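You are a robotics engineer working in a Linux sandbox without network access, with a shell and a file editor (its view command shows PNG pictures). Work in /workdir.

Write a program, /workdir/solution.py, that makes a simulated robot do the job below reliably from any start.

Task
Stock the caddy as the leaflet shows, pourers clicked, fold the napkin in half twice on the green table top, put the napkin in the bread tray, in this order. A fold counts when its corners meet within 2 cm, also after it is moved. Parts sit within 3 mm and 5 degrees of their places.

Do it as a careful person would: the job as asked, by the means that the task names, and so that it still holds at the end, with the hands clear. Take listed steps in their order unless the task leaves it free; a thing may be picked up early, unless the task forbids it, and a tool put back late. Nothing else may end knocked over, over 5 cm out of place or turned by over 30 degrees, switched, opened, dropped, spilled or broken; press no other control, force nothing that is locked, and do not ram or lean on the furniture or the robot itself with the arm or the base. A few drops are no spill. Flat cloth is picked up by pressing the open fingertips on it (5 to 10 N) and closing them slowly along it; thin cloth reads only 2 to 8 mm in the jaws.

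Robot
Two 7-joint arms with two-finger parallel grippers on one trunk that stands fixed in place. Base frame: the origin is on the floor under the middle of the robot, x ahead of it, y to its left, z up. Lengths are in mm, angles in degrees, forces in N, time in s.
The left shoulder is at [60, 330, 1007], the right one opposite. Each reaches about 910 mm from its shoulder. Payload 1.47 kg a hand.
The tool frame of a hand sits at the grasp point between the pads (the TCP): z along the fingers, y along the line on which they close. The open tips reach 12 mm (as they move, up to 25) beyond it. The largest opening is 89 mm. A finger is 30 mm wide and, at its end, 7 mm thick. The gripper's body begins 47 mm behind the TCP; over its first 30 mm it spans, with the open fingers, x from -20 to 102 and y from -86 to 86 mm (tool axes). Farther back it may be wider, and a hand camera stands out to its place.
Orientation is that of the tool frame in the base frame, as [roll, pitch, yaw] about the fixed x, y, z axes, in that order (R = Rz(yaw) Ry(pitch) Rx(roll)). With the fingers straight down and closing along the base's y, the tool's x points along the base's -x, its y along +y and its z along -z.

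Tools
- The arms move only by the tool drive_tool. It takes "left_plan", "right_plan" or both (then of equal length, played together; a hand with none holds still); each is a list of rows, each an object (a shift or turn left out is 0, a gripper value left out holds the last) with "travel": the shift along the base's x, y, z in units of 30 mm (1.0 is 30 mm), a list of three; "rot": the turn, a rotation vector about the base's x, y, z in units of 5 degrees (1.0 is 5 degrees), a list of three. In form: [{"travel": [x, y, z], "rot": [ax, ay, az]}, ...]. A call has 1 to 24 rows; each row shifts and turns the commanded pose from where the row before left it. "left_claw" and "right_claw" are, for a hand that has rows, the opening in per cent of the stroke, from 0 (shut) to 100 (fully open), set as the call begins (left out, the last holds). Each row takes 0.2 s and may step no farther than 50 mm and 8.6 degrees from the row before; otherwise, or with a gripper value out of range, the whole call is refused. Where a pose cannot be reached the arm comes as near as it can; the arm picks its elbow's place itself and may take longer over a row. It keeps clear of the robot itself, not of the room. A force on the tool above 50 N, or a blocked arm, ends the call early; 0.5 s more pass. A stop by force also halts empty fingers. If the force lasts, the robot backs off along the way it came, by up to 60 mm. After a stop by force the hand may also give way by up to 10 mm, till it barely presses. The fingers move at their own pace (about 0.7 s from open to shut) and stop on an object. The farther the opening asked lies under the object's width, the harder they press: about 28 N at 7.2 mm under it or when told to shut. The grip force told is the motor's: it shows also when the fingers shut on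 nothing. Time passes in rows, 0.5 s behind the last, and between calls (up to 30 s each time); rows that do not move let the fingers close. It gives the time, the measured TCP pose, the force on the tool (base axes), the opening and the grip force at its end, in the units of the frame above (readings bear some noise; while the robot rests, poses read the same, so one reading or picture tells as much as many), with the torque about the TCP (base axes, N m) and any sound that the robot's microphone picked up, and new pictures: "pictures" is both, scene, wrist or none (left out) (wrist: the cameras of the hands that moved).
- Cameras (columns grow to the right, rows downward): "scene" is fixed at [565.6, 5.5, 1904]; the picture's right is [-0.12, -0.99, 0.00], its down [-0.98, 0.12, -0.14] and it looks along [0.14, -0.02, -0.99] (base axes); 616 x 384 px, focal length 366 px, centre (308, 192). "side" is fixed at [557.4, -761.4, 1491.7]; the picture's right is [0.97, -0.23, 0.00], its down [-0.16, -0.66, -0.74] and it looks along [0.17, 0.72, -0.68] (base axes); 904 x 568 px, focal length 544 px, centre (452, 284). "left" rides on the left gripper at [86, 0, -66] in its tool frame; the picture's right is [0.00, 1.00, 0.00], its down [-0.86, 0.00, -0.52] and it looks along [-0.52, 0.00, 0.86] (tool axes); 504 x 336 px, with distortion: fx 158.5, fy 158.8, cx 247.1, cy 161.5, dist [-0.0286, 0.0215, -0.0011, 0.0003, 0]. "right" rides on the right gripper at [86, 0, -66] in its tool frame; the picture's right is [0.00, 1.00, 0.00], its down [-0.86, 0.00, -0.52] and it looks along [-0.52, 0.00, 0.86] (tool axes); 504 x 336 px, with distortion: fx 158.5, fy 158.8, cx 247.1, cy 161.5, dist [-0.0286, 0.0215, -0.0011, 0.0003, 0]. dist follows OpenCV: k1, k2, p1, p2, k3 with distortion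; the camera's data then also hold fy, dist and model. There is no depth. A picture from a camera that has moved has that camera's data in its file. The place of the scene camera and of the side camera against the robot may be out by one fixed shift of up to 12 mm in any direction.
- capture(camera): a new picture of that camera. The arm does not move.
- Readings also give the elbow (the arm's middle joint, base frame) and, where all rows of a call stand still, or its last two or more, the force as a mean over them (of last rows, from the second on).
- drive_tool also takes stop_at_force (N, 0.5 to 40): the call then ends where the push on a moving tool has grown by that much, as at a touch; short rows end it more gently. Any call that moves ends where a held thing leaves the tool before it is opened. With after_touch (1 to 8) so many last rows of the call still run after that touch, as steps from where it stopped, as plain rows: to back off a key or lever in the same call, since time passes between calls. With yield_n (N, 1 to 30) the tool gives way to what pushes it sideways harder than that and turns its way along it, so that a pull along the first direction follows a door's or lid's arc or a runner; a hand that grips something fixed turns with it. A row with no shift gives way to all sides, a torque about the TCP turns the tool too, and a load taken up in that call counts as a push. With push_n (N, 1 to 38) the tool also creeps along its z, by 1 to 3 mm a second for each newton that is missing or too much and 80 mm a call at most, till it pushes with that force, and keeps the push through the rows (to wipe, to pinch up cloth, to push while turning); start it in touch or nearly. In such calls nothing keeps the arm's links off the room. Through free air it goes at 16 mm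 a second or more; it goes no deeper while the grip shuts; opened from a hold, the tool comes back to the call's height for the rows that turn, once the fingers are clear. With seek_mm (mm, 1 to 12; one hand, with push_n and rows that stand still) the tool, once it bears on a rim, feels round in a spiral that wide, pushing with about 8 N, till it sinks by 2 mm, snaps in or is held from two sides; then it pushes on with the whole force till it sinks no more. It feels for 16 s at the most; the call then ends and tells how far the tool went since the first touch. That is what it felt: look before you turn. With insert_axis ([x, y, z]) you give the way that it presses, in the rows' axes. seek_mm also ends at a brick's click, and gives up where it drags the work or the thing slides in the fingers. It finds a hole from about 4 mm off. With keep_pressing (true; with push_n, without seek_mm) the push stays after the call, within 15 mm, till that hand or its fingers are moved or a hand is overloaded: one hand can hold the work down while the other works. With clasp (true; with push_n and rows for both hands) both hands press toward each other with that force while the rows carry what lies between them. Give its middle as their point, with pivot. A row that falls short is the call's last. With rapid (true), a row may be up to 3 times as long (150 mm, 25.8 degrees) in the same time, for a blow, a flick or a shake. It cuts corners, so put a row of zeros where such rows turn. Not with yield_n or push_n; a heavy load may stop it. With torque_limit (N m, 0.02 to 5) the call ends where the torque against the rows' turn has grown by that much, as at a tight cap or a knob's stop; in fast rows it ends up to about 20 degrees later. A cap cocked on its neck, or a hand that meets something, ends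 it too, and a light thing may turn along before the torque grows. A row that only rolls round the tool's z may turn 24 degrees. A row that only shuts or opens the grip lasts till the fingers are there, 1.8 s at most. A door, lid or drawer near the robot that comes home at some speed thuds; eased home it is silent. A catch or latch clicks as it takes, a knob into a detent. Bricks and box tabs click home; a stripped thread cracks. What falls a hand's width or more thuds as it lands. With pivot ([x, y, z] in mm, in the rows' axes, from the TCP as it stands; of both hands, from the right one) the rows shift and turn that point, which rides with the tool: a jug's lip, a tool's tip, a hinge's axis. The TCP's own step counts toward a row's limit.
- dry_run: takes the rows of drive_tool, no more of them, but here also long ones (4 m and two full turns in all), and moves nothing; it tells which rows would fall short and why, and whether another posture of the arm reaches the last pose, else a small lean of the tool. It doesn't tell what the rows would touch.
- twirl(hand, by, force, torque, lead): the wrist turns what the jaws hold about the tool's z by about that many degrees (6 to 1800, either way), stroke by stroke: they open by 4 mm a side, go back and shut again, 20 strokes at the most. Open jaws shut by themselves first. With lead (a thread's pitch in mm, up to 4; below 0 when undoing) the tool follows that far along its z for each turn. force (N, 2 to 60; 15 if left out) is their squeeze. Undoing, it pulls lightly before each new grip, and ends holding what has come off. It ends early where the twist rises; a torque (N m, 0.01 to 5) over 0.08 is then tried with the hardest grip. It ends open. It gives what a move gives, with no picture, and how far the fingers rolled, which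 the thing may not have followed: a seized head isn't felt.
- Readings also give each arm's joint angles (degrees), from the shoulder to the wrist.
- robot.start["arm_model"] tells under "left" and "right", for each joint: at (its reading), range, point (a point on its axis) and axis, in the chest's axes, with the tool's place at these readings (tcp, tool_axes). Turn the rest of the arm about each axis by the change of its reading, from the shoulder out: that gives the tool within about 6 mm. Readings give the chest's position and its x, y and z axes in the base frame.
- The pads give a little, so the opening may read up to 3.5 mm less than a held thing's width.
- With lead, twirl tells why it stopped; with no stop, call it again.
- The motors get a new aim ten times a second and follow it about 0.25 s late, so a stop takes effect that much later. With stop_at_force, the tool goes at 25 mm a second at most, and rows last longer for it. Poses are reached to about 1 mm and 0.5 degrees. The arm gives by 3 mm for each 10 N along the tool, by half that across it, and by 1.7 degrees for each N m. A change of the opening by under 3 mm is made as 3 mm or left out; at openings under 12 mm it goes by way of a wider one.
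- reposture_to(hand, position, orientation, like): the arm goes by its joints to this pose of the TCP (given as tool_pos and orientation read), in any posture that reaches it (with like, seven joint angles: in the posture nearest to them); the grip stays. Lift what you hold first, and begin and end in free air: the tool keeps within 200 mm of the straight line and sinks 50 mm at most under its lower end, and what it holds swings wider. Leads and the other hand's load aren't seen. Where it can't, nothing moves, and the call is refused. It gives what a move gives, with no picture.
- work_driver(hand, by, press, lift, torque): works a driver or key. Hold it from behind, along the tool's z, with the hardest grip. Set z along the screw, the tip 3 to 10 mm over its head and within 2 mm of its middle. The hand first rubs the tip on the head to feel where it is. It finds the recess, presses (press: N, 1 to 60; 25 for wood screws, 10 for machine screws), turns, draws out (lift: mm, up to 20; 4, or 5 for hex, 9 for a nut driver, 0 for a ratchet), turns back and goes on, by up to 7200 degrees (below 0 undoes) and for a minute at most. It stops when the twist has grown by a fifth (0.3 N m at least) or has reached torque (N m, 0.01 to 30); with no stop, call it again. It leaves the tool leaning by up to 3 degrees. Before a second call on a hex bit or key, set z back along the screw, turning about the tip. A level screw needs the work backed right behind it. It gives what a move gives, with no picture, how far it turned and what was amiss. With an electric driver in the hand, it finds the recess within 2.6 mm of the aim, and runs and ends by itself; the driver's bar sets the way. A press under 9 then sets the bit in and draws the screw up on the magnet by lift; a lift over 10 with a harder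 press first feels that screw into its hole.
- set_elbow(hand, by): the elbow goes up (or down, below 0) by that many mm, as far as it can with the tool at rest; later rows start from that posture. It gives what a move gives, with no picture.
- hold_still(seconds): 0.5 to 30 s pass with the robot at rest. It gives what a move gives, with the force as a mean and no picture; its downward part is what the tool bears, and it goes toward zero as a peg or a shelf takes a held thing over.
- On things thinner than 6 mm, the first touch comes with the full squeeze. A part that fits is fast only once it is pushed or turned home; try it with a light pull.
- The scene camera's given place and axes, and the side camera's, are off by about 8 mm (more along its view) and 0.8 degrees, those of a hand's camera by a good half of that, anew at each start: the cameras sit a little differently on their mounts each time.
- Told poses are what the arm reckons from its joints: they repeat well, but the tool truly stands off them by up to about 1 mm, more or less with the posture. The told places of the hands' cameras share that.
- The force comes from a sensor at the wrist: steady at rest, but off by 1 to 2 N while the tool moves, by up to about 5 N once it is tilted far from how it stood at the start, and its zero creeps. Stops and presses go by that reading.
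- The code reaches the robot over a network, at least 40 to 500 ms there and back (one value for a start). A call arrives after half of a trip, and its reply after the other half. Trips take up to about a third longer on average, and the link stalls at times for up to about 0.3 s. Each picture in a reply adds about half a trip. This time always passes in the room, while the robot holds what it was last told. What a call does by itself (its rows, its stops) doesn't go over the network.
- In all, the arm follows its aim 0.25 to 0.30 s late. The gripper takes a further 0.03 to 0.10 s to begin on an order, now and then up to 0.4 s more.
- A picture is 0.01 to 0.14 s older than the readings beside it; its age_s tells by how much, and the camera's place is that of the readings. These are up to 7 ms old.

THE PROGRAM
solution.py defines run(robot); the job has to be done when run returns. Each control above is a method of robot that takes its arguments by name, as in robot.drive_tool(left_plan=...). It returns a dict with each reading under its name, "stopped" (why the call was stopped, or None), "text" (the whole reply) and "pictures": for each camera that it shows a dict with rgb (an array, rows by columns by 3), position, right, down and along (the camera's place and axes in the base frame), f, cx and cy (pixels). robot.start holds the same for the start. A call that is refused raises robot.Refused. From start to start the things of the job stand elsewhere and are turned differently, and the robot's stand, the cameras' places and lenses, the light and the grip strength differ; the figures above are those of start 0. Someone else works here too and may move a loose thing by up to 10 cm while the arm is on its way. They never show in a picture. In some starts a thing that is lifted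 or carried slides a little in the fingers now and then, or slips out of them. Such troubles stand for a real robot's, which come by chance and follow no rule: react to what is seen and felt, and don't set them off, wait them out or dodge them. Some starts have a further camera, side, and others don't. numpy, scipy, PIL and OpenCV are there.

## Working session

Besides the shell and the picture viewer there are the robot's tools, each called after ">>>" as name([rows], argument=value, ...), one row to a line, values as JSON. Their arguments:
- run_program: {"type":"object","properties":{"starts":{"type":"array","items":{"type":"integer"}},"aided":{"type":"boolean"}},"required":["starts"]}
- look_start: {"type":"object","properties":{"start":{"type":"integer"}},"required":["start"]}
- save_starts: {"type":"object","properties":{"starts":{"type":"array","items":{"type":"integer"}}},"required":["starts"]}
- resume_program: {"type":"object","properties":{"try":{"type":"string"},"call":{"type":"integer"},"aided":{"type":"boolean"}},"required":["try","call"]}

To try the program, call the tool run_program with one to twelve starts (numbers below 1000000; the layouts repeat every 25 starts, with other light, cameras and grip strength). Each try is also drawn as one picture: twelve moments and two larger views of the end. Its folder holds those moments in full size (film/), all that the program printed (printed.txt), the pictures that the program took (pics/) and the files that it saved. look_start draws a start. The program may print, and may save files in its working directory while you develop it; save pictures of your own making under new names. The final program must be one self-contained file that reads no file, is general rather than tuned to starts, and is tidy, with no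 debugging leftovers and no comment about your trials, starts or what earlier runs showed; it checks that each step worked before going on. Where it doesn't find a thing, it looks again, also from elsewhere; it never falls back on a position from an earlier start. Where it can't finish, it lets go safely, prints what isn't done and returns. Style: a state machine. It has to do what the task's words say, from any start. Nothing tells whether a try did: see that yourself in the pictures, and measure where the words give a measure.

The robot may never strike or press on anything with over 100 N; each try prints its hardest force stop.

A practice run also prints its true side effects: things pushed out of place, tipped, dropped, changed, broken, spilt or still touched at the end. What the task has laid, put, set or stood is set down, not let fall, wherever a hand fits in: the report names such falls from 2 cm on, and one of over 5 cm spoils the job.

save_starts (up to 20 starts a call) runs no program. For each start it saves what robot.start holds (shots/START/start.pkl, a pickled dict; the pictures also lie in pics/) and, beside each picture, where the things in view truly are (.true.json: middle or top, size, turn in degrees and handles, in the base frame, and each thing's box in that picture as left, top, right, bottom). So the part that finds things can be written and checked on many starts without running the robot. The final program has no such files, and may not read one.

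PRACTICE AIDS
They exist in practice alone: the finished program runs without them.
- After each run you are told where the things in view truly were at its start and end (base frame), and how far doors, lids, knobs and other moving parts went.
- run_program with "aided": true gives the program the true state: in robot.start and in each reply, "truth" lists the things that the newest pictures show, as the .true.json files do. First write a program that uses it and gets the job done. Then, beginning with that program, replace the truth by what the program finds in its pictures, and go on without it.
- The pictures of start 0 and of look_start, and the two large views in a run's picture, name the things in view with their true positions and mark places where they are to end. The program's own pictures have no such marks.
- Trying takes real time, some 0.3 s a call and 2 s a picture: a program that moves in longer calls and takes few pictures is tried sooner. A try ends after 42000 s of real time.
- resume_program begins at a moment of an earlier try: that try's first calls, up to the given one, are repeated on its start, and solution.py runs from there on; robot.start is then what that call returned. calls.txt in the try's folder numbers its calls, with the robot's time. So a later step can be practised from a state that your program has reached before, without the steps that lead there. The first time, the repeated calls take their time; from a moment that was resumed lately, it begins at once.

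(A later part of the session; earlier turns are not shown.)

```bash
cd /workdir; cat src/c_vision.py
```

```text
# ---------------------------------------------------------------- pictures

# log(R/G), log(B/G) and log(G) against the table's green, and the spread of each
COLOURS = {
    "green": ((0.0, 0.0, -0.1), (0.07, 0.07, 0.30)),
    "yellow": ((0.37, -1.0, 0.15), (0.10, 0.30, 0.35)),
    "red": ((0.72, 0.17, -1.0), (0.20, 0.10, 0.40)),
    "blue": ((-0.25, 0.62, -0.6), (0.20, 0.17, 0.35)),
    "wood": ((0.54, -0.25, -0.3), (0.11, 0.11, 0.40)),
    "white": ((0.22, 0.13, 0.30), (0.07, 0.07, 0.35)),
    "black": ((0.17, 0.12, -1.1), (0.10, 0.10, 0.35)),
}


def sample(image, pixels):
    pixels = np.asarray(pixels, np.float32)
    return cv2.remap(image, pixels[..., 0], pixels[..., 1], cv2.INTER_LINEAR, borderMode=cv2.BORDER_REPLICATE)


def disc(radius):
    size = 2 * int(round(radius)) + 1
    return cv2.getStructuringElement(cv2.MORPH_ELLIPSE, (size, size))


def box_corners(middle, half):
    return middle + half * np.array(list(itertools.product((-1, 1), repeat=3)))


class View:
    """A hand camera's picture. The mount is that camera's shift and turn against its told pose."""

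    def __init__(self, picture, mount, tool, gap):
        u, _, vt = np.linalg.svd(np.column_stack([picture["right"], picture["down"], picture["along"]]))
        self.told = Pose(picture["position"], u @ vt)
        self.focal = vec(picture["f"], picture.get("fy", picture["f"]))
        self.centre = vec(picture["cx"], picture["cy"]) - 0.5
        self.dist = np.array(picture.get("dist", np.zeros(5)), float)
        self.tool, self.gap = tool, gap
        self.set_mount(mount)
        rgb = np.asarray(picture["rgb"], np.float32) + 4
        self.size = vec(rgb.shape[1], rgb.shape[0])
        red, green, blue = cv2.split(rgb)
        table = (green > 1.05 * red) & (green > 1.03 * blue) & (green > 50)
        self.tone = rgb / np.median(rgb[table] if table.any() else rgb.reshape(-1, 3), axis=0)

    def set_mount(self, mount):
        self.pose = self.told @ Pose(mount[:3], Rotation.from_rotvec(mount[3:], degrees=True).as_matrix())

    @cached_property
    def colours(self):
        """For each colour, how surely each pixel has it."""
        red, green, blue = cv2.split(np.log(cv2.GaussianBlur(self.tone, (0, 0), 0.6)))
        shade = np.dstack([red - green, blue - green, green])
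        odds = [(1 + (((shade - np.float32(mean)) / np.float32(spread)) ** 2).sum(2) / 4) ** -4
                for mean, spread in COLOURS.values()]
        return dict(zip(COLOURS, odds / sum(odds)))

    def colour(self, names):
        return sum(self.colours[name] for name in names.split())

    @cached_property
    def contrast(self):
        """Brightness and two colour differences, in which edges are sought."""
        red, green, blue = cv2.split(self.tone)
        return np.dstack([green, 2 * (red - green), 2 * (blue - green)])

    @cached_property
    def grain(self):
        """The direction and the clearness of the edge at each pixel, whichever of its sides is the lighter."""
        smooth = cv2.GaussianBlur(np.sqrt(self.tone), (0, 0), 0.8)
        x, y = cv2.Sobel(smooth, -1, 1, 0), cv2.Sobel(smooth, -1, 0, 1)
        xx, xy, yy = (x * x).sum(2), (x * y).sum(2), (y * y).sum(2)
        return np.dstack([xx - yy, 2 * xy]) / (xx + yy + 0.0225)[..., None]

    def project(self, points):
        local = self.pose.local(points)
        depth = np.maximum(local[..., 2], 0.3 * np.linalg.norm(local, axis=-1))
        x, y = local[..., 0] / depth, local[..., 1] / depth
        k1, k2, p1, p2, k3 = self.dist
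        rr = x * x + y * y
        gain = 1 + rr * (k1 + rr * (k2 + rr * k3))
        return self.centre + self.focal * np.stack([x * gain + 2 * p1 * x * y + p2 * (rr + 2 * x * x),
                                                    y * gain + p1 * (rr + 2 * y * y) + 2 * p2 * x * y], -1)

    def across(self, points, ways):
        """The picture's directions across lines that run those ways."""
        return unit(self.project(points + ways) - self.project(points))[:, ::-1] * (1, -1)

    def inside(self, pixels, margin=3):
        return ((pixels > margin) & (pixels < self.size - 1 - margin)).all(-1)

    def cover(self, hulls, grow=0):
        """The pixels that those convex bodies take up."""
        mask = np.zeros(self.tone.shape[:2], np.uint8)
        for hull in hulls:
            cv2.fillConvexPoly(mask, cv2.convexHull(np.round(self.project(hull) * 8).astype(np.int32)), 1, shift=3)
        return cv2.dilate(mask, disc(grow)) > 0

    def hand(self):
        """The pixels that the camera's own hand takes up."""
        return self.cover([self.tool.apply(box_corners(middle, half))
                           for middle, half in zip(*hand_boxes(self.gap)) if abs(middle[0]) < 1 and middle[2] > -100], 3)

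    def hidden(self, parts):
        return self.hand() | self.cover([hull for part in parts for hull in part.hulls()], 2)

    def rim(self, hulls):
        """Points on the outline of a group of convex bodies, and the outward direction in the picture at each."""
        rings = []
        for hull in hulls:
            pixels = self.project(hull).astype(np.float32)
            order = cv2.convexHull(pixels, returnPoints=False).ravel()
            rings.append((hull[np.r_[order, order[0]]], pixels[np.r_[order, order[0]]]))
        points, normals = [], []
        for ring, pixels in rings:
            length = np.r_[0, np.cumsum(np.linalg.norm(np.diff(pixels, axis=0), axis=1))]
            stops = np.linspace(0, length[-1], int(np.clip(length[-1] / 1.5, 16, 120)), endpoint=False)
            spots = np.column_stack([np.interp(stops, length, column) for column in ring.T])
            here = self.project(spots)
            outward = unit(np.roll(here, -1, 0) - np.roll(here, 1, 0))[:, ::-1] * (1, -1)
            free = [all(cv2.pointPolygonTest(other, tuple(pixel), False) < 0 for _, other in rings if other is not pixels)
                    for pixel in here + 1.5 * outward]
            points.append(spots[free])
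            normals.append(outward[free])
        return np.vstack(points), np.vstack(normals)

    def edges(self, pixels, normals, reach):
        """The clearest edge across each pixel, within reach: where it lies and how strong it is."""
        steps = np.arange(-reach - 1, reach + 1.01, 0.25)
        lines = pixels[:, None] + steps[:, None] * normals[:, None]
        sideways = (normals[:, ::-1] * (1, -1))[:, None]
        profile = sum(sample(self.contrast, lines + k * sideways) for k in (-0.8, 0, 0.8)) / 3
        slope = np.linalg.norm(profile[:, 6:] - profile[:, :-6], axis=2)
        steps = steps[3:-3]
        peaks = (slope[:, 1:-1] >= slope[:, :-2]) & (slope[:, 1:-1] > slope[:, 2:])
        merit = peaks * np.sqrt(slope[:, 1:-1]) * np.exp(-0.5 * (steps[1:-1] / reach) ** 2)
        best, rows = merit.argmax(1) + 1, np.arange(len(pixels))
        before, peak, after = (slope[rows, best + k] for k in (-1, 0, 1))
        fine = np.clip((before - after) / np.minimum(before - 2 * peak + after, -1e-9), -1, 1) / 8
        return pixels + (steps[best] + fine)[:, None] * normals, peak * peaks.any(1)


def fit_edges(sights, place, start, spread, reaches):
    """Draws a model's edges onto those of the pictures.

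    A sight is a view, the pixels to leave out, and a function that gives the edges seen of a model at a pose,
    as points and directions across them. place(x) gives that pose for each sight. The unknowns x keep near
    their start by their spread. Returns x, the number of edge points that agree and the number in sight.
    """
    x = np.array(start, float)
    for reach in reaches:
        matches, strong = [], []
        for (view, mask, trace), pose in zip(sights, place(x)):
            points, normals = trace(view, pose)
            pixels = view.project(points)
            clear = view.inside(pixels) & (sample(mask.view(np.uint8), pixels[None])[0] == 0)
            found, strength = view.edges(pixels, normals, reach)
            weight = np.clip(strength / 0.15 - 0.3, 0, 1)
            matches.append((view, pose.local(points[clear]), found[clear], (normals * weight[:, None])[clear]))
            strong += list(weight[clear] > 0.2)

        def misfit(y):
            return np.concatenate([((view.project(moved.apply(points)) - found) * across).sum(1)
                                   for (view, points, found, across), moved in zip(matches, place(y))]
                                  + [0.3 * (y - start) / spread])

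        result = least_squares(misfit, x, loss="cauchy", f_scale=max(0.3, reach / 5), max_nfev=12, xtol=1e-5)
        x = result.x
    return x, int(np.sum(np.abs(result.fun[:-len(x)])[strong] < 0.8)) if strong else 0, len(strong)


class Chart:
    """A grid over a level stretch, onto which pictures are laid."""

    def __init__(self, low, high, cell):
        self.cell = cell
        self.grid = np.stack(np.meshgrid(*(np.arange(a, b, cell) for a, b in zip(low, high))), -1)

    def lay(self, view, image, z):
        pixels = view.project(np.dstack([self.grid, np.full(self.grid.shape[:2], z)]))
        return sample(np.float32(image), pixels) * view.inside(pixels)

    def place(self, cells):
        return self.grid[0, 0] + self.cell * np.asarray(cells, float)

    def cells(self, points):
        return (points[..., :2] - self.grid[0, 0]) / self.cell


# ---------------------------------------------------------------- finding the caddy

# Straight runs of a finger's outline, from the middle of its pad's front edge, in the tool's axes.
FINGER_OUTLINE = (((-15, 0.6, -30), (-15, 0.6, -3)), ((-12, 0.6, 0), (12, 0.6, 0)),
                  ((15, 3, 0.2), (15, 7, 0.2)), ((15, 8, -2), (15, 8, -10)))


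def caddy_edges(view, caddy):
    """The rims of the wells, and those edges of the top that stand out against the table."""
    ring = circle(36)
    points = [vec(x, y, 0) + r * ring for x, y, r in WELLS.values()]
    outward = [ring] * len(WELLS)
    eye, half = caddy.local(view.pose.p), CADDY_SIZE * (0.5, 0.5, 0)
    for side in (vec(1, 0, 0), vec(-1, 0, 0), vec(0, 1, 0), vec(0, -1, 0)):
        drop = 0 if side @ (eye - side * half) < 0 else CADDY_SIZE[2]
        points.append((side + np.outer(np.linspace(-0.9, 0.9, 24), np.cross(UP, side))) * (half + 0.3) - drop * UP)
        outward.append(np.tile(side, (24, 1)))
    points, outward = caddy.apply(np.vstack(points)), np.vstack(outward) @ caddy.R.T
    return points, view.across(points, np.cross(UP, outward))


def finger_edges(view, tool):
    """The outline of the fingertips."""
    corner = vec(0, view.gap / 2, tip_reach(view.gap))
    runs = [np.linspace(a, b, 12) + corner for a, b in FINGER_OUTLINE]
    points = np.vstack([run * (1, side, 1) for run in runs for side in (1, -1)])
    ways = np.vstack([np.tile(unit(run[-1] - run[0]) * (1, side, 1), (len(run), 1)) for run in runs for side in (1, -1)])
    return tool.apply(points), view.across(tool.apply(points), ways @ tool.R.T)


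def fit_caddy(view, caddy, parts=(), reaches=(4, 2.5, 1.5)):
    """The caddy's pose near the given one, the edge points that agree and those that could be seen."""
    def place(x):
        return [standing(caddy.p + vec(x[:2], 0), caddy.yaw + x[2])]
    x, agree, seen = fit_edges([(view, view.hidden(parts), caddy_edges)], place, np.zeros(3), vec(3, 3, 2), reaches)
    return place(x)[0], agree, seen


def wooden_blocks(view, z, chart):
    """The middle, the short and the long side and the short side's heading of each wide wooden patch."""
    wood = np.uint8(chart.lay(view, view.colour("wood"), z) > 0.5)
    wood = cv2.morphologyEx(cv2.morphologyEx(wood, cv2.MORPH_CLOSE, disc(12 / chart.cell)),
                            cv2.MORPH_OPEN, disc(25 / chart.cell))
    for contour in cv2.findContours(wood, cv2.RETR_EXTERNAL, cv2.CHAIN_APPROX_NONE)[0]:
        middle, (a, b), angle = cv2.minAreaRect(contour)
        yield chart.place(middle), min(a, b) * chart.cell, max(a, b) * chart.cell, angle + 90 * (a > b)


def find_caddy(view, z, parts=(), z_known=True):
    """The caddy's pose from one picture, or None. Where z is only a guess, the caddy's size corrects it."""
    best, most = None, 80
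    for middle, short, long, heading in wooden_blocks(view, z, Chart((380, -700), (1100, 500), 2.0)):
        scale = CADDY_SIZE[1] / long
        if abs(math.log(scale)) < 0.3 and 0.55 < short / long < 0.85:
            top = view.pose.p + (1 if z_known else scale) * (vec(middle, z) - view.pose.p)
            for yaw in (heading, heading + 180):
                caddy, agree, _ = fit_caddy(view, standing(top, yaw), parts, (5, 3, 2, 1.5))
                if agree > most:
                    best, most = caddy, agree
    return best


def track_caddy(view, caddy, parts):
    """The caddy's pose now, sought ever farther from where it stood; None if the picture doesn't settle it."""
    def fit(start):
        moved = [Part(part.kind, start @ caddy.inverse() @ part.pose) if part.seated else part for part in parts]
        return fit_caddy(view, start, moved)

    pose, agree, seen = fit(caddy)
    if seen < 60:
        return None
    if agree < 0.8 * seen:
        shifts = np.vstack([np.zeros(3), 5 * circle(6), 11 * circle(12)])
        pose, agree, seen = max((fit(caddy.shifted(shift)) for shift in shifts), key=lambda result: result[1])
    return pose if agree > max(0.65 * seen, 55) else find_caddy(view, caddy.p[2], parts)


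def calibrate(views, caddy, spread):
    """Fits the camera's mount to the caddy, whose x, y, z and yaw are free by their spread, and to the fingers."""
    def place(x):
        for view in views:
            view.set_mount(x[:6])
        return [standing(caddy.p + x[6:9], caddy.yaw + x[9])] * len(views) + [view.tool for view in views]

    sights, spread = [(view, view.hand(), caddy_edges) for view in views], vec(5, 5, 8, 0.6, 0.6, 0.6, spread)
    x = fit_edges(sights, place, np.zeros(10), spread, (6, 5, 4, 2.5))[0]
    sights += [(view, view.cover([]), finger_edges) for view in views]
    x, agree, seen = fit_edges(sights, place, x, spread, (6, 5, 4, 2.5, 2, 1.5))
    return x[:6], place(x)[0], agree / max(seen, 1)


# ---------------------------------------------------------------- finding the parts

# In the order in which they are sought: slices of each part as z, radius and the colours that may cover it.
MARKS = {
    "oil bottle": ((6, 21, "yellow"), (55, 21, "yellow"), (95, 7, "yellow")),
    "vinegar bottle": ((6, 21, "red"), (55, 21, "red"), (95, 7, "red")),
    "toothpick pot": ((4, 14, "blue"), (20, 14, "blue"), (33, 14, "blue wood")),
    "table number": ((5, 9, "wood"), (25, 7, "wood"), (54, 7, "wood")),
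    "salt shaker": ((5, 17, "white"), (35, 17, "white"), (62, 13, "white")),
    "pepper shaker": ((5, 17, "black white"), (35, 17, "black white"), (62, 13, "white")),
    "number stand": ((17, 14, "white"), (119, 5, "white")),
    "toothpick cover": ((33, 16, "white"),),
    "pourer": ((3, 11, "black"), (13, 11, "black white")),
}
# Glossy flanks mirror the table and toothpicks are ragged, so only these pieces show a clean outline.
CLEAN_PIECES = {
    "number stand": Shape((((17, 14), (9, 20)), ((5.6, 119), (5.6, 120)))),
    "toothpick cover": Shape((((17.2, 32), (17.2, 33)),)),
    "toothpick pot": Shape((((15, 0), (15, 36)),)),
    "pepper shaker": Shape((((15, 55), (15, 62), (11, 65)),)),
    "vinegar bottle": Shape((((20.5, 0), (22, 45), (22, 62), (20.5, 68), (17, 75), (7.5, 84)), BOTTLE.pieces[1])),
}


def in_front(view, part, others):
    """Those of the others that may hide the part."""
    def distance(thing):
        return np.linalg.norm((thing.pose.p - view.pose.p)[:2])
    return [other for other in others if other is not part
            and other.top[2] > part.pose.p[2] + 30 and distance(other) < distance(part) + 10]


def fit_part(views, part, others, spread=(3, 3, 0.01), reaches=(4, 2.5, 1.5, 1.5)):
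    """The part's pose near its present one, and the share of its outline that the pictures bear out."""
    hulls = CLEAN_PIECES.get(part.kind, part.shape).hulls()

    def place(x):
        return [Pose(part.pose.p + x[:3], spin("z", x[3]) @ part.pose.R)] * len(views)

    def trace(view, pose):
        return view.rim([pose.apply(hull) for hull in hulls])

    x, agree, seen = fit_edges([(view, view.hidden(in_front(view, part, others)), trace) for view in views], place,
                               np.zeros(4), vec(spread, 10 if part.shape.plate else 0.01), reaches)
    return place(x)[0], agree / max(seen, 20)


def likeness(view, part, others, names=None):
    """The share of the part's place in the picture that has those colours, or its own; None if little shows."""
    marks = MARKS[part.kind]
    hulls = [part.pose.apply(hull) for hull in CLEAN_PIECES.get(part.kind, part.shape).hulls()]
    mask = view.cover(hulls) & ~view.hidden(in_front(view, part, others))
    return view.colour(names or marks[len(marks) // 2][2])[mask].mean() if mask.sum() > 60 else None


def grip_likeness(first, view, shape, held):
    """How well the edges of a held part lie as they did in the first picture, up to 1."""
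    skin = shape.skin(0.7)
    skin = skin[np.abs(skin[:, 1]) < shape.width / 2 - 1.5] * vec(1.04, 1, 1)
    skin = skin[np.argsort(np.linalg.norm((first.tool @ held).apply(skin) - first.pose.p, axis=1))]
    pixels, nearest = np.unique(np.round(first.project((first.tool @ held).apply(skin))), axis=0, return_index=True)
    slides = np.array(list(itertools.product((-0.8, 0, 0.8), (0,), (0, -1, -2))))
    before = sample(first.grain, pixels[None])
    after = sample(view.grain, view.project((view.tool @ held).apply(skin[nearest] + slides[:, None])))
    return np.max((after * before).sum((1, 2)) / np.sqrt((after ** 2).sum((1, 2)) * (before ** 2).sum() + 1e-9))


def open_ground(view, table, known):
    """The pixels in which a loose part may be sought: not the hand, not a known part, nothing large."""
    scale = view.focal[0] / (view.pose.p[2] - table)
    large = cv2.morphologyEx(np.uint8(view.colour("green") < 0.5), cv2.MORPH_OPEN, disc(42 * scale))
    return ~view.hidden(known) & (cv2.dilate(large, disc(2)) == 0)


def darkness(views, part):
    """The share of black among the black and white of a part's lower flank."""
    black = white = 1.0
    for view in views:
        flank = view.cover([part.pose.apply(15 * circle(16) + 4 * UP)]) & ~view.hand()
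        black += view.colour("black")[flank].sum()
        white += view.colour("white")[flank].sum() / 2
    return black / (black + white)


def candidates(views, grounds, kind, table, chart):
    """The places at which the pictures agree best on an upright part of that kind, with their scores."""
    score = 0
    for z, radius, names in MARKS[kind]:
        kernel = np.float32(disc(radius / chart.cell))
        votes, voters = (cv2.filter2D(sum(chart.lay(view, vote(view) * ground, table + z)
                                          for view, ground in zip(views, grounds)), -1, kernel / kernel.sum())
                         for vote in (lambda view: 2 * view.colour(names) - 1, lambda view: 1))
        score = score + votes / (voters + 0.7) / len(MARKS[kind])
    for _ in range(3):
        _, best, _, cell = cv2.minMaxLoc(score)
        if best > 0.15:
            yield best, vec(chart.place(cell), table)
        score = score * (np.linalg.norm(chart.grid - chart.place(cell), axis=2) > 25)


def find_upright(views, grounds, kind, levels, chart, others):
    """The part of that kind that stands at one of those levels, or None."""
    best, most = None, 1.05
    for score, place in itertools.chain(*(candidates(views, grounds, kind, level, chart) for level in levels)):
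        part = Part(kind, standing(place))
        if part.shape.plate:
            part = max((Part(kind, standing(place, yaw)) for yaw in range(-90, 90, 10)),
                       key=lambda turned: sum(likeness(view, turned, others) or 0 for view in views))
        part.pose, share = fit_part(views, part, others)
        if part.shape is SHAKER and (darkness(views, part) > 0.25) != (kind == "pepper shaker"):
            continue
        if score + 1.5 * share > most:
            best, most = part, score + 1.5 * share
    return best


def survey(views, caddy, wanted, known):
    """Finds upright parts of the wanted kinds on the table. A kind that isn't seen is left out."""
    table, chart = caddy.p[2] - CADDY_SIZE[2], Chart((440, -660), (1000, 300), 3.0)
    grounds = [open_ground(view, table, known) for view in views]
    found = []
    for kind in sorted(wanted, key=list(MARKS).index):
        part = find_upright(views, grounds, kind, [table], chart, known + found)
        if part and not over_caddy(caddy, part):
            found.append(part)
            grounds = [ground & ~view.cover(part.hulls(), 2) for view, ground in zip(views, grounds)]
    return found


def find_on_caddy(views, caddy, kind, known):
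    """The part of that kind that stands on the caddy's top or in a well, or None."""
    chart = Chart(caddy.p[:2] - CADDY_SIZE[:2] / 2 - 15, caddy.p[:2] + CADDY_SIZE[:2] / 2 + 15, 3.0)
    part = find_upright(views, [~view.hidden(known) for view in views], kind,
                        [caddy.p[2], caddy.p[2] - WELL_DEPTH], chart, known)
    return part if part and over_caddy(caddy, part) else None
```

```bash
cd /workdir; cat src/e_plan.py src/f_caddy.py
```

```text
# ---------------------------------------------------------------- planning a grasp

AMPLE = 9.0                # more room than this is worth nothing
TILTS = (25, 32, 40, 48)
OPENING = 12.0             # the jaws' opening over a part's width, to take it
RELEASE = 7.0              # and to let it go


def grasp_frame(shape, heading, tilt):
    """The tool's pose against the foot of an upright part whose axis runs through the pads' middle."""
    R = facing(heading, tilt)
    middle = shape.grip_low + PAD_WIDTH / 2 * abs(R[2, 0]) + PAD_LENGTH / 2 * abs(R[2, 2])
    return Pose(middle * UP - R[:, 2] * (tip_reach(shape.width) - PAD_LENGTH / 2), R)


def hand_room(poses, gap, points):
    """The least distance between the hand at any of the poses and the points."""
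    middles, halves = hand_boxes(gap)
    local = np.vstack([pose.local(points) for pose in poses])
    local = local[(np.abs(local - vec(25, 0, -90)) < vec(110, 110, 140)).all(1)].astype(np.float32)
    least = 20.0
    for middle, half in zip(middles, halves):
        if len(local):
            outside = np.abs(local - middle) - half
            distance = np.linalg.norm(np.maximum(outside, 0), axis=1) + np.minimum(outside.max(1), 0)
            least = min(least, distance.min())
    return least


def load_room(feet, shape, points):
    """The least distance between an upright part with its foot at any of those places and the points."""
    offsets = points[None] - np.array(feet)[:, None]
    beside = np.linalg.norm(offsets[..., :2], axis=2) - shape.radius
    return float(np.maximum(beside, -offsets[..., 2]).min(initial=20.0))


def strain(hand, pose):
    """How far the pose stretches the arm; at 1 it is nearly straight."""
    x, y, z = pose.local(SHOULDERS[hand])
    return math.hypot(math.hypot(x, y) - WRIST_OFFSET, z + WRIST_BACK) / ARM_LENGTH


def along(poses, spacing):
    """Poses at about that spacing along straight legs."""
    dense = [poses[0]]
    for a, b in zip(poses, poses[1:]):
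        length = max(np.linalg.norm(b.p - a.p), 2 * np.linalg.norm(turn_between(a.R, b.R)))
        dense += [a.blend(b, s) for s in np.linspace(0, 1, 2 + int(length / spacing))[1:]]
    return dense


@dataclass
class Plan:
    room: float
    worth: float
    tilt: float
    pick_heading: float
    place_heading: float
    way_out: list          # shifts from the seat, along which the hand comes and goes


def pick_options(hand, part, tilt, others):
    """For each heading from which the part can be taken: its worth, the room left and the heading."""
    shape = part.shape
    outward = bearing(part.pose.p - SHOULDERS[hand])
    headings = [part.pose.yaw] if shape.plate else outward + np.arange(-90, 91, 10)
    for heading in headings:
        pose = grasp_frame(shape, heading, tilt).shifted(part.pose.p)
        if strain(hand, pose) < 1:
            room = hand_room([pose.shifted(z * UP) for z in (0, 10, 25, 50, 80)], shape.width + OPENING, others)
            yield min(room, AMPLE) - abs(wrap(heading - outward)) / 45, room, heading


def place_options(hand, shape, seat, depth, tilt, others):
    """The same for setting a part on its seat, with the way that the hand takes."""
    turns = [0] if shape.plate else np.arange(-45, 46, 9)
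    for turn, back in itertools.product(turns, (0, 45)):
        heading = seat.yaw + turn
        pose = grasp_frame(shape, heading, tilt).shifted(seat.p)
        clear = (depth + 10) * UP
        way = [clear, clear + 55 * UP - back * towards(heading), clear + 110 * UP - back * towards(heading)]
        if strain(hand, pose) < 1:
            poses = along([pose] + [pose.shifted(shift) for shift in way], 12)
            room = min(hand_room(poses, shape.width + RELEASE, others),
                       load_room([seat.p + p.p - pose.p for p in poses if p.p[2] >= pose.p[2] + clear[2]],
                                 shape, others))
            yield min(room, AMPLE) - abs(turn) / 45 - back / 90, room, heading, way


def plan_transfer(hand, part, seat, depth, others):
    """The ways to bring the part to its seat, each with its own tilt, the roomiest first."""
    plans = []
    for tilt in TILTS:
        pick = max(pick_options(hand, part, tilt, others), key=lambda o: o[0], default=None)
        place = max(place_options(hand, part.shape, seat, depth, tilt, others), key=lambda o: o[0], default=None)
        if pick and place:
            worth = min(pick[0], place[0]) + 0.3 * max(pick[0], place[0]) - abs(tilt - 35) / 15
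            plans.append(Plan(min(pick[1], place[1]), worth, tilt, pick[2], place[2], place[3]))
    return sorted(plans, key=lambda plan: -plan.worth)


def carry_height(start, end, shape, held, others):
    """The lowest height of the TCP at which hand and part pass safely over everything between two poses."""
    for z in np.arange(max(start.p[2] + 15, end.p[2]), start.p[2] + 300, 12):
        poses = along([start.at_height(z), end.at_height(z)], 15)
        if min(hand_room(poses[1:-1] or poses, shape.width, others),
               load_room([(pose @ held).p for pose in poses], shape, others)) > AMPLE:
            break
    return z


# ---------------------------------------------------------------- the caddy's states

TABLE_GUESS = 740.0        # only starts the calibration, which measures the table's height
OVERVIEW = vec(680, -250, 1150)
SURVEY_SPOTS = (((690, -420), (540, -380), (540, -130), (690, -90)),
                ((760, -500), (560, -520), (600, -250), (560, 20), (760, 0)))
LOOK_HEIGHT = 320.0        # of the camera over the table; the hand then clears the stocked caddy
LIFT_OFF = 24.0


class Stocking:
    """The states that stock the caddy with the right hand. Each returns the next one."""

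    hand = "right"

    def __init__(self, arms):
        self.arms = arms
        self.steps = list(LEAFLET)
        self.parts = []
        self.tries = Counter()
        self.trail = []
        self.caddy = self.part = self.plan = self.held = self.first_look = None

    @property
    def step(self):
        return self.steps[0]

    @property
    def table(self):
        return self.caddy.p[2] - CADDY_SIZE[2]

    def attempt(self, what, most):
        """Counts a try at something within the present step."""
        self.tries[what, len(self.steps)] += 1
        if self.tries[what, len(self.steps)] > most:
            raise Trouble(f"could not {what}")

    def others(self):
        return [part for part in self.parts if part is not self.part]

    def obstacles(self):
        return np.vstack([part.skin() for part in self.others()] + [caddy_skin(self.caddy)])

    def seat(self):
        """Where the present step's part is to stand."""
        mouth = self.caddy.apply(vec(WELLS[self.step.well][:2], 0))
        for part in self.parts:
            if part.seated and part.kind == self.step.onto:
                mouth = vec((mouth[:2] + part.top[:2]) / 2, part.top[2])
        return standing(mouth - self.step.depth * UP, self.caddy.yaw)

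    def look_from(self, spot, height=LOOK_HEIGHT, gap=STROKE):
        """Rises clear of everything and looks straight down on the spot."""
        here, there = self.arms.pose(self.hand), camera_at(vec(spot[:2], self.table + height))
        if here.p[2] < there.p[2] - 30:
            self.arms.move(self.hand, here.at_height(there.p[2]))
        return self.arms.look(self.hand, there, gap=gap)

    def unwind(self):
        if self.arms.wound_up(self.hand):
            self.arms.move(self.hand, self.arms.pose(self.hand).at_height(rest_pose(self.hand).p[2]))
            self.arms.reposture(self.hand)

    def follow_caddy(self, view, parts):
        """Keeps the caddy's pose, and that of the parts in it, up to date."""
        caddy = track_caddy(view, self.caddy, parts) or self.caddy
        for part in self.parts:
            if part.seated:
                part.pose = caddy @ self.caddy.inverse() @ part.pose
        self.caddy = caddy

    def unmoved(self, view):
        """False if the view shows bare table where a loose part should be. Two surveys settle such a doubt."""
        for part in self.parts:
            if (not part.seated and self.tries["doubt", part.kind] < 2
                    and (likeness(view, part, self.parts, "green") or 0) > 0.8):
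                print(f"The {part.kind} is not where it was.")
                self.tries["doubt", part.kind] += 1
                return False
        return True

    def undone(self):
        return [f"the {step.kind} ({step.well})" for step in self.steps]

    def let_go(self):
        if self.first_look and self.part and abs(self.arms.gap(self.hand) - self.part.shape.width) < 4:
            self.put_back()

    def begin(self):
        for hand in SHOULDERS:
            self.arms.reposture(hand)
        return self.calibrate_right

    def calibrate_right(self):
        arms = self.arms
        self.attempt("find the caddy", 3)
        aside = (self.tries.total() - 1) * vec(-40, 110, 0)
        views = [arms.look(self.hand, camera_at(OVERVIEW + aside), gap=STROKE)]
        caddy = find_caddy(views[0], TABLE_GUESS + CADDY_SIZE[2], z_known=False)
        if caddy is None:
            return self.calibrate_right
        for offset, heading, tilt in (((-10, 0), 0, 31), ((-40, 55), 50, 31), ((-95, 0), 0, 56), ((-40, -65), -50, 31)):
            views.append(arms.look(self.hand, camera_at(caddy.p + vec(offset, 265), heading, tilt)))
        mount, self.caddy, share = calibrate(views, caddy, (20, 20, 20, 5))
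        if share < 0.7:
            return self.calibrate_right
        arms.mounts[self.hand] = mount
        return self.calibrate_left

    def calibrate_left(self):
        arms = self.arms
        self.attempt("calibrate the left camera", 2)
        arms.move(self.hand, rest_pose(self.hand).shifted(vec(0, -90, 0)))
        views = [arms.look("left", camera_at(self.caddy.p + vec(offset, 275), heading, tilt), gap=STROKE)
                 for offset, heading, tilt in (((-70, 175), 0, 35), ((-90, 145), -40, 40), ((-110, 95), -80, 35))]
        arms.move("left", rest_pose("left"))
        mount, _, share = calibrate(views, self.caddy, (0.3, 0.3, 0.01, 0.05))
        if share < 0.6:
            return self.calibrate_left
        arms.mounts["left"] = mount
        return self.find_parts

    def missing(self, parts):
        """Whether fewer loose parts of this step's kind are among them than are still needed."""
        kind = self.step.kind
        return sum(part.kind == kind and not part.seated for part in parts) < sum(step.kind == kind for step in self.steps)

    def find_parts(self):
        """Finds all loose parts anew; what is missing is sought again from other places."""
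        self.attempt(f"find the {self.step.kind}", 5)
        seated = [part for part in self.parts if part.seated]
        wanted = [step.kind for step in self.steps]
        for spots in SURVEY_SPOTS:
            self.unwind()
            views = [self.look_from(OVERVIEW, OVERVIEW[2] - self.table)]
            self.follow_caddy(views[0], seated)
            views += [self.look_from(spot, LOOK_HEIGHT + 25) for spot in spots]
            loose = survey(views, self.caddy, wanted, seated)
            if self.part and self.missing(loose) and not self.part.shape.plate:
                loose += filter(None, [find_on_caddy(views, self.caddy, self.step.kind, seated + loose)])
            if len(loose) == len(wanted):
                break
        self.parts = seated + [part for part in loose if np.linalg.norm(part.pose.p - self.seat().p) > 5]
        return self.check if self.part and self.missing(self.parts) else self.choose

    def choose(self):
        """Picks the part for this step, makes sure that all is as known, and plans the transfer."""
        choices = [part for part in self.parts if part.kind == self.step.kind and not part.seated]
        if not choices:
            return self.find_parts
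        self.arms.clicked = False
        self.attempt(f"bring the {self.step.kind} to its place", 6)
        self.unwind()
        view = self.look_from(choices[0].pose.p, gap=choices[0].shape.width + OPENING)
        self.follow_caddy(view, self.parts)
        if not self.unmoved(view):
            return self.find_parts
        ways = []
        for self.part in choices:
            ways += [(plan, self.part) for plan in
                     plan_transfer(self.hand, self.part, self.seat(), self.step.depth, self.obstacles())]
        for self.plan, self.part in sorted(ways, key=lambda way: -way[0].worth):
            pick = grasp_frame(self.part.shape, self.plan.pick_heading, self.plan.tilt).shifted(self.part.pose.p)
            place = grasp_frame(self.part.shape, self.plan.place_heading, self.plan.tilt).shifted(self.seat().p)
            if self.plan.room > 1 and self.arms.can_reach(self.hand, pick, place.shifted(self.plan.way_out[-1]), place):
                return self.take
        self.attempt(f"find room to take the {self.step.kind}", 2)
        return self.find_parts

    def take(self):
        arms, part, shape = self.arms, self.part, self.part.shape

        def grasp():
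            heading = part.pose.yaw if shape.plate else self.plan.pick_heading
            return grasp_frame(shape, heading, self.plan.tilt).shifted(part.pose.p), heading

        hover = grasp()[0].shifted(max(shape.height - shape.grip_low + 10, 35) * UP)
        view = arms.look(self.hand, hover.at_height(arms.pose(self.hand).p[2]), hover)
        pose, share = fit_part([view], part, self.parts)
        if share < 0.45 or np.linalg.norm(pose.p - part.pose.p) > 5 or not self.unmoved(view):
            return self.find_parts
        part.pose = pose
        target, heading = grasp()
        stopped = arms.move(self.hand, target.at_height(hover.p[2]), target.shifted(5 * UP), step=20)
        if not stopped and arms.move(self.hand, target, step=5, stop_at_force=5):
            arms.shift(self.hand, 0.7 * UP)
        if arms.reached(self.hand, target):
            arms.stay(self.hand, gap=0)
        if abs(arms.gap(self.hand) - shape.width + 1) > 3:
            arms.stay(self.hand, gap=shape.width + OPENING)
            return self.find_parts
        self.first_look = arms.look(self.hand)
        self.held = self.first_look.tool.inverse() @ standing(part.pose.p, heading)
        self.held.p[1] = 0.0
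        self.trail = []
        return self.lift

    def slid(self, view):
        """Whether the part no longer shows in the jaws as it did. Each step heeds that twice at the most."""
        self.part.pose = view.tool @ self.held
        if self.tries["slid", len(self.steps)] > 1 or grip_likeness(self.first_look, view, self.part.shape, self.held) > 0.4:
            return False
        print(f"The {self.step.kind} has slid in the jaws.")
        self.tries["slid", len(self.steps)] += 1
        return True

    def lift(self):
        self.arms.shift(self.hand, LIFT_OFF * UP, step=8)
        view = self.arms.look(self.hand)
        return self.put_back if not self.holding() or self.slid(view) else self.carry

    def put_back(self):
        """Sets the part down where it stood, for a new grip; it may hang lower in the jaws than it did."""
        arms, taken = self.arms, self.first_look.tool
        if self.holding() and self.trail:
            way = [arms.pose(self.hand), *self.trail[::-1], taken.shifted(5 * UP)]
            arms.move(self.hand, *[pose.shifted(30 * UP) for pose in way], step=25)
        if not self.holding():
            return self.lost
        arms.move(self.hand, taken.shifted(-6 * UP), step=4, stop_at_force=3)
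        arms.stay(self.hand, gap=self.part.shape.width + OPENING)
        self.part.pose = taken @ self.held
        return self.choose

    def holding(self):
        return self.arms.gap(self.hand) > self.part.shape.width - 4

    def seated_tool(self):
        """The tool's pose at which the held part stands on its seat."""
        seat = self.seat()
        return standing(seat.p, seat.yaw if self.part.shape.plate else self.plan.place_heading) @ self.held.inverse()

    def carry(self):
        arms = self.arms
        start, end = arms.pose(self.hand), self.seated_tool().shifted(self.plan.way_out[1])
        z = carry_height(start, end, self.part.shape, self.held, self.obstacles())
        self.trail = [start.at_height(z), end.at_height(z), end]
        arms.move(self.hand, *self.trail, step=25)
        return self.aim if self.holding() and arms.reached(self.hand, end, 6) else self.put_back

    def aim(self):
        """Looks at the caddy and at the part in the jaws, and brings the part just over its seat."""
        arms = self.arms
        view = arms.look(self.hand, self.seated_tool().shifted(self.plan.way_out[1]))
        self.part.pose = view.tool @ self.held
        # A pourer's black cap shows too little between the fingers, so it goes by feel alone.
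        if not self.holding() or (not self.step.clicks and self.slid(view)):
            return self.put_back
        self.follow_caddy(view, self.parts)
        above = self.seated_tool().shifted(self.plan.way_out[0])
        if arms.move(self.hand, above, step=5, stop_at_force=5):
            return self.put_back
        arms.settle(self.hand, above)
        return self.insert if self.holding() and arms.reached(self.hand, above) else self.put_back

    def insert(self):
        """Lowers the part by feel. Where it bears on a rim, the hand feels round for the opening."""
        arms, goal, depth = self.arms, self.seated_tool(), self.step.depth

        def short():
            return arms.pose(self.hand).p[2] - goal.p[2]

        for force in (6, 13):
            if short() > 1.5 and not arms.clicked:
                arms.shift(self.hand, -(short() + 8 + force * GIVE) * UP, step=4, stop_at_force=force)
        if short() > depth - 4 and self.holding():
            arms.stay(self.hand, push_n=10, seek_mm=5, insert_axis=[0, 0, -1])
        arms.ease(self.hand)
        if not self.holding():
            return self.lost
        if short() > depth - 4:
            self.tries["rim", len(self.steps)] += 1
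            arms.move(self.hand, arms.pose(self.hand).shifted(self.plan.way_out[0]), step=10)
            return self.aim if self.tries["rim", len(self.steps)] % 2 else self.put_back
        arms.stay(self.hand, gap=self.part.shape.width + RELEASE)
        self.part.pose = self.seat()
        self.held = arms.pose(self.hand).inverse() @ standing(self.part.pose.p, (arms.pose(self.hand) @ self.held).yaw)
        return self.click if self.step.clicks and not arms.clicked else self.withdraw

    def click(self):
        """Presses the pourer home with the fingertips on its cap, on both sides of the spout."""
        arms = self.arms
        self.attempt("click the pourer", 4)
        R = facing(self.plan.place_heading, self.plan.tilt)
        cap = self.part.pose.p + (self.part.shape.pieces[0][-1][1] + 2) * UP
        on_cap = Pose(cap - R @ vec(-PAD_WIDTH / 2, 0, tip_reach(13)), R)
        arms.move(self.hand, arms.pose(self.hand).at_height(on_cap.p[2] + 6), on_cap.shifted(6 * UP), step=15)
        if not arms.reached(self.hand, on_cap.shifted(6 * UP)):
            return self.withdraw
        arms.stay(self.hand, gap=13)
        arms.move(self.hand, on_cap.shifted(-10 * UP), step=3, stop_at_force=4)
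        for force in (18, 28, 38):
            if not arms.clicked:
                arms.stay(self.hand, rows=3, push_n=force, insert_axis=arms.downwards(self.hand).tolist())
        if not arms.clicked:
            arms.shift(self.hand, 6 * GIVE * arms.downwards(self.hand), step=2)
        arms.ease(self.hand, rise=6)
        arms.stay(self.hand, gap=self.part.shape.width + RELEASE)
        return self.withdraw

    def withdraw(self):
        here, base = self.arms.pose(self.hand), self.seated_tool()
        way = [Pose(vec(here.p[:2], base.p[2]) + shift, here.R) for shift in self.plan.way_out]
        self.arms.move(self.hand, *[pose for pose in way if pose.p[2] > here.p[2]], step=25)
        return self.check

    def check(self):
        """Looks from above and from the front whether the part stands in its place."""
        part, seat = self.part, self.seat()
        height = max(LOOK_HEIGHT - 20, seat.p[2] + part.shape.height - self.table + 190)
        views = [self.look_from(seat.p - back * towards(seat.yaw), height) for back in (0, 110)]
        part.pose = seat
        self.follow_caddy(views[0], self.parts)
        part.pose = self.seat()
        pose, share = fit_part(views, part, self.parts)
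        raised = fit_part(views, Part(part.kind, part.pose.shifted(12 * UP)), self.others())[1]
        colour = max(likeness(view, part, self.parts) or 0 for view in views)
        if share < max(0.45, raised - 0.15) or colour < 0.3 or np.linalg.norm(pose.p - part.pose.p) > 5:
            print(f"The {part.kind} is not in its place.")
            return self.find_parts
        part.pose = standing((pose.p + part.pose.p) / 2, seat.yaw)
        if self.step.clicks and not self.arms.clicked:
            part.pose = pose
            above = grasp_frame(part.shape, self.plan.place_heading, self.plan.tilt).shifted(part.pose.p)
            self.arms.move(self.hand, *[above.shifted(shift) for shift in self.plan.way_out[:0:-1]],
                           above.shifted(30 * UP), gap=part.shape.width + RELEASE)
            return self.click
        self.parts = self.others() + [part]
        part.seated, self.part = True, None
        self.steps.pop(0)
        return self.choose if self.steps else None

    def lost(self):
        print(f"The {self.step.kind} has left the jaws.")
        self.arms.stay(self.hand, gap=self.part.shape.width + OPENING)
        return self.find_parts
```

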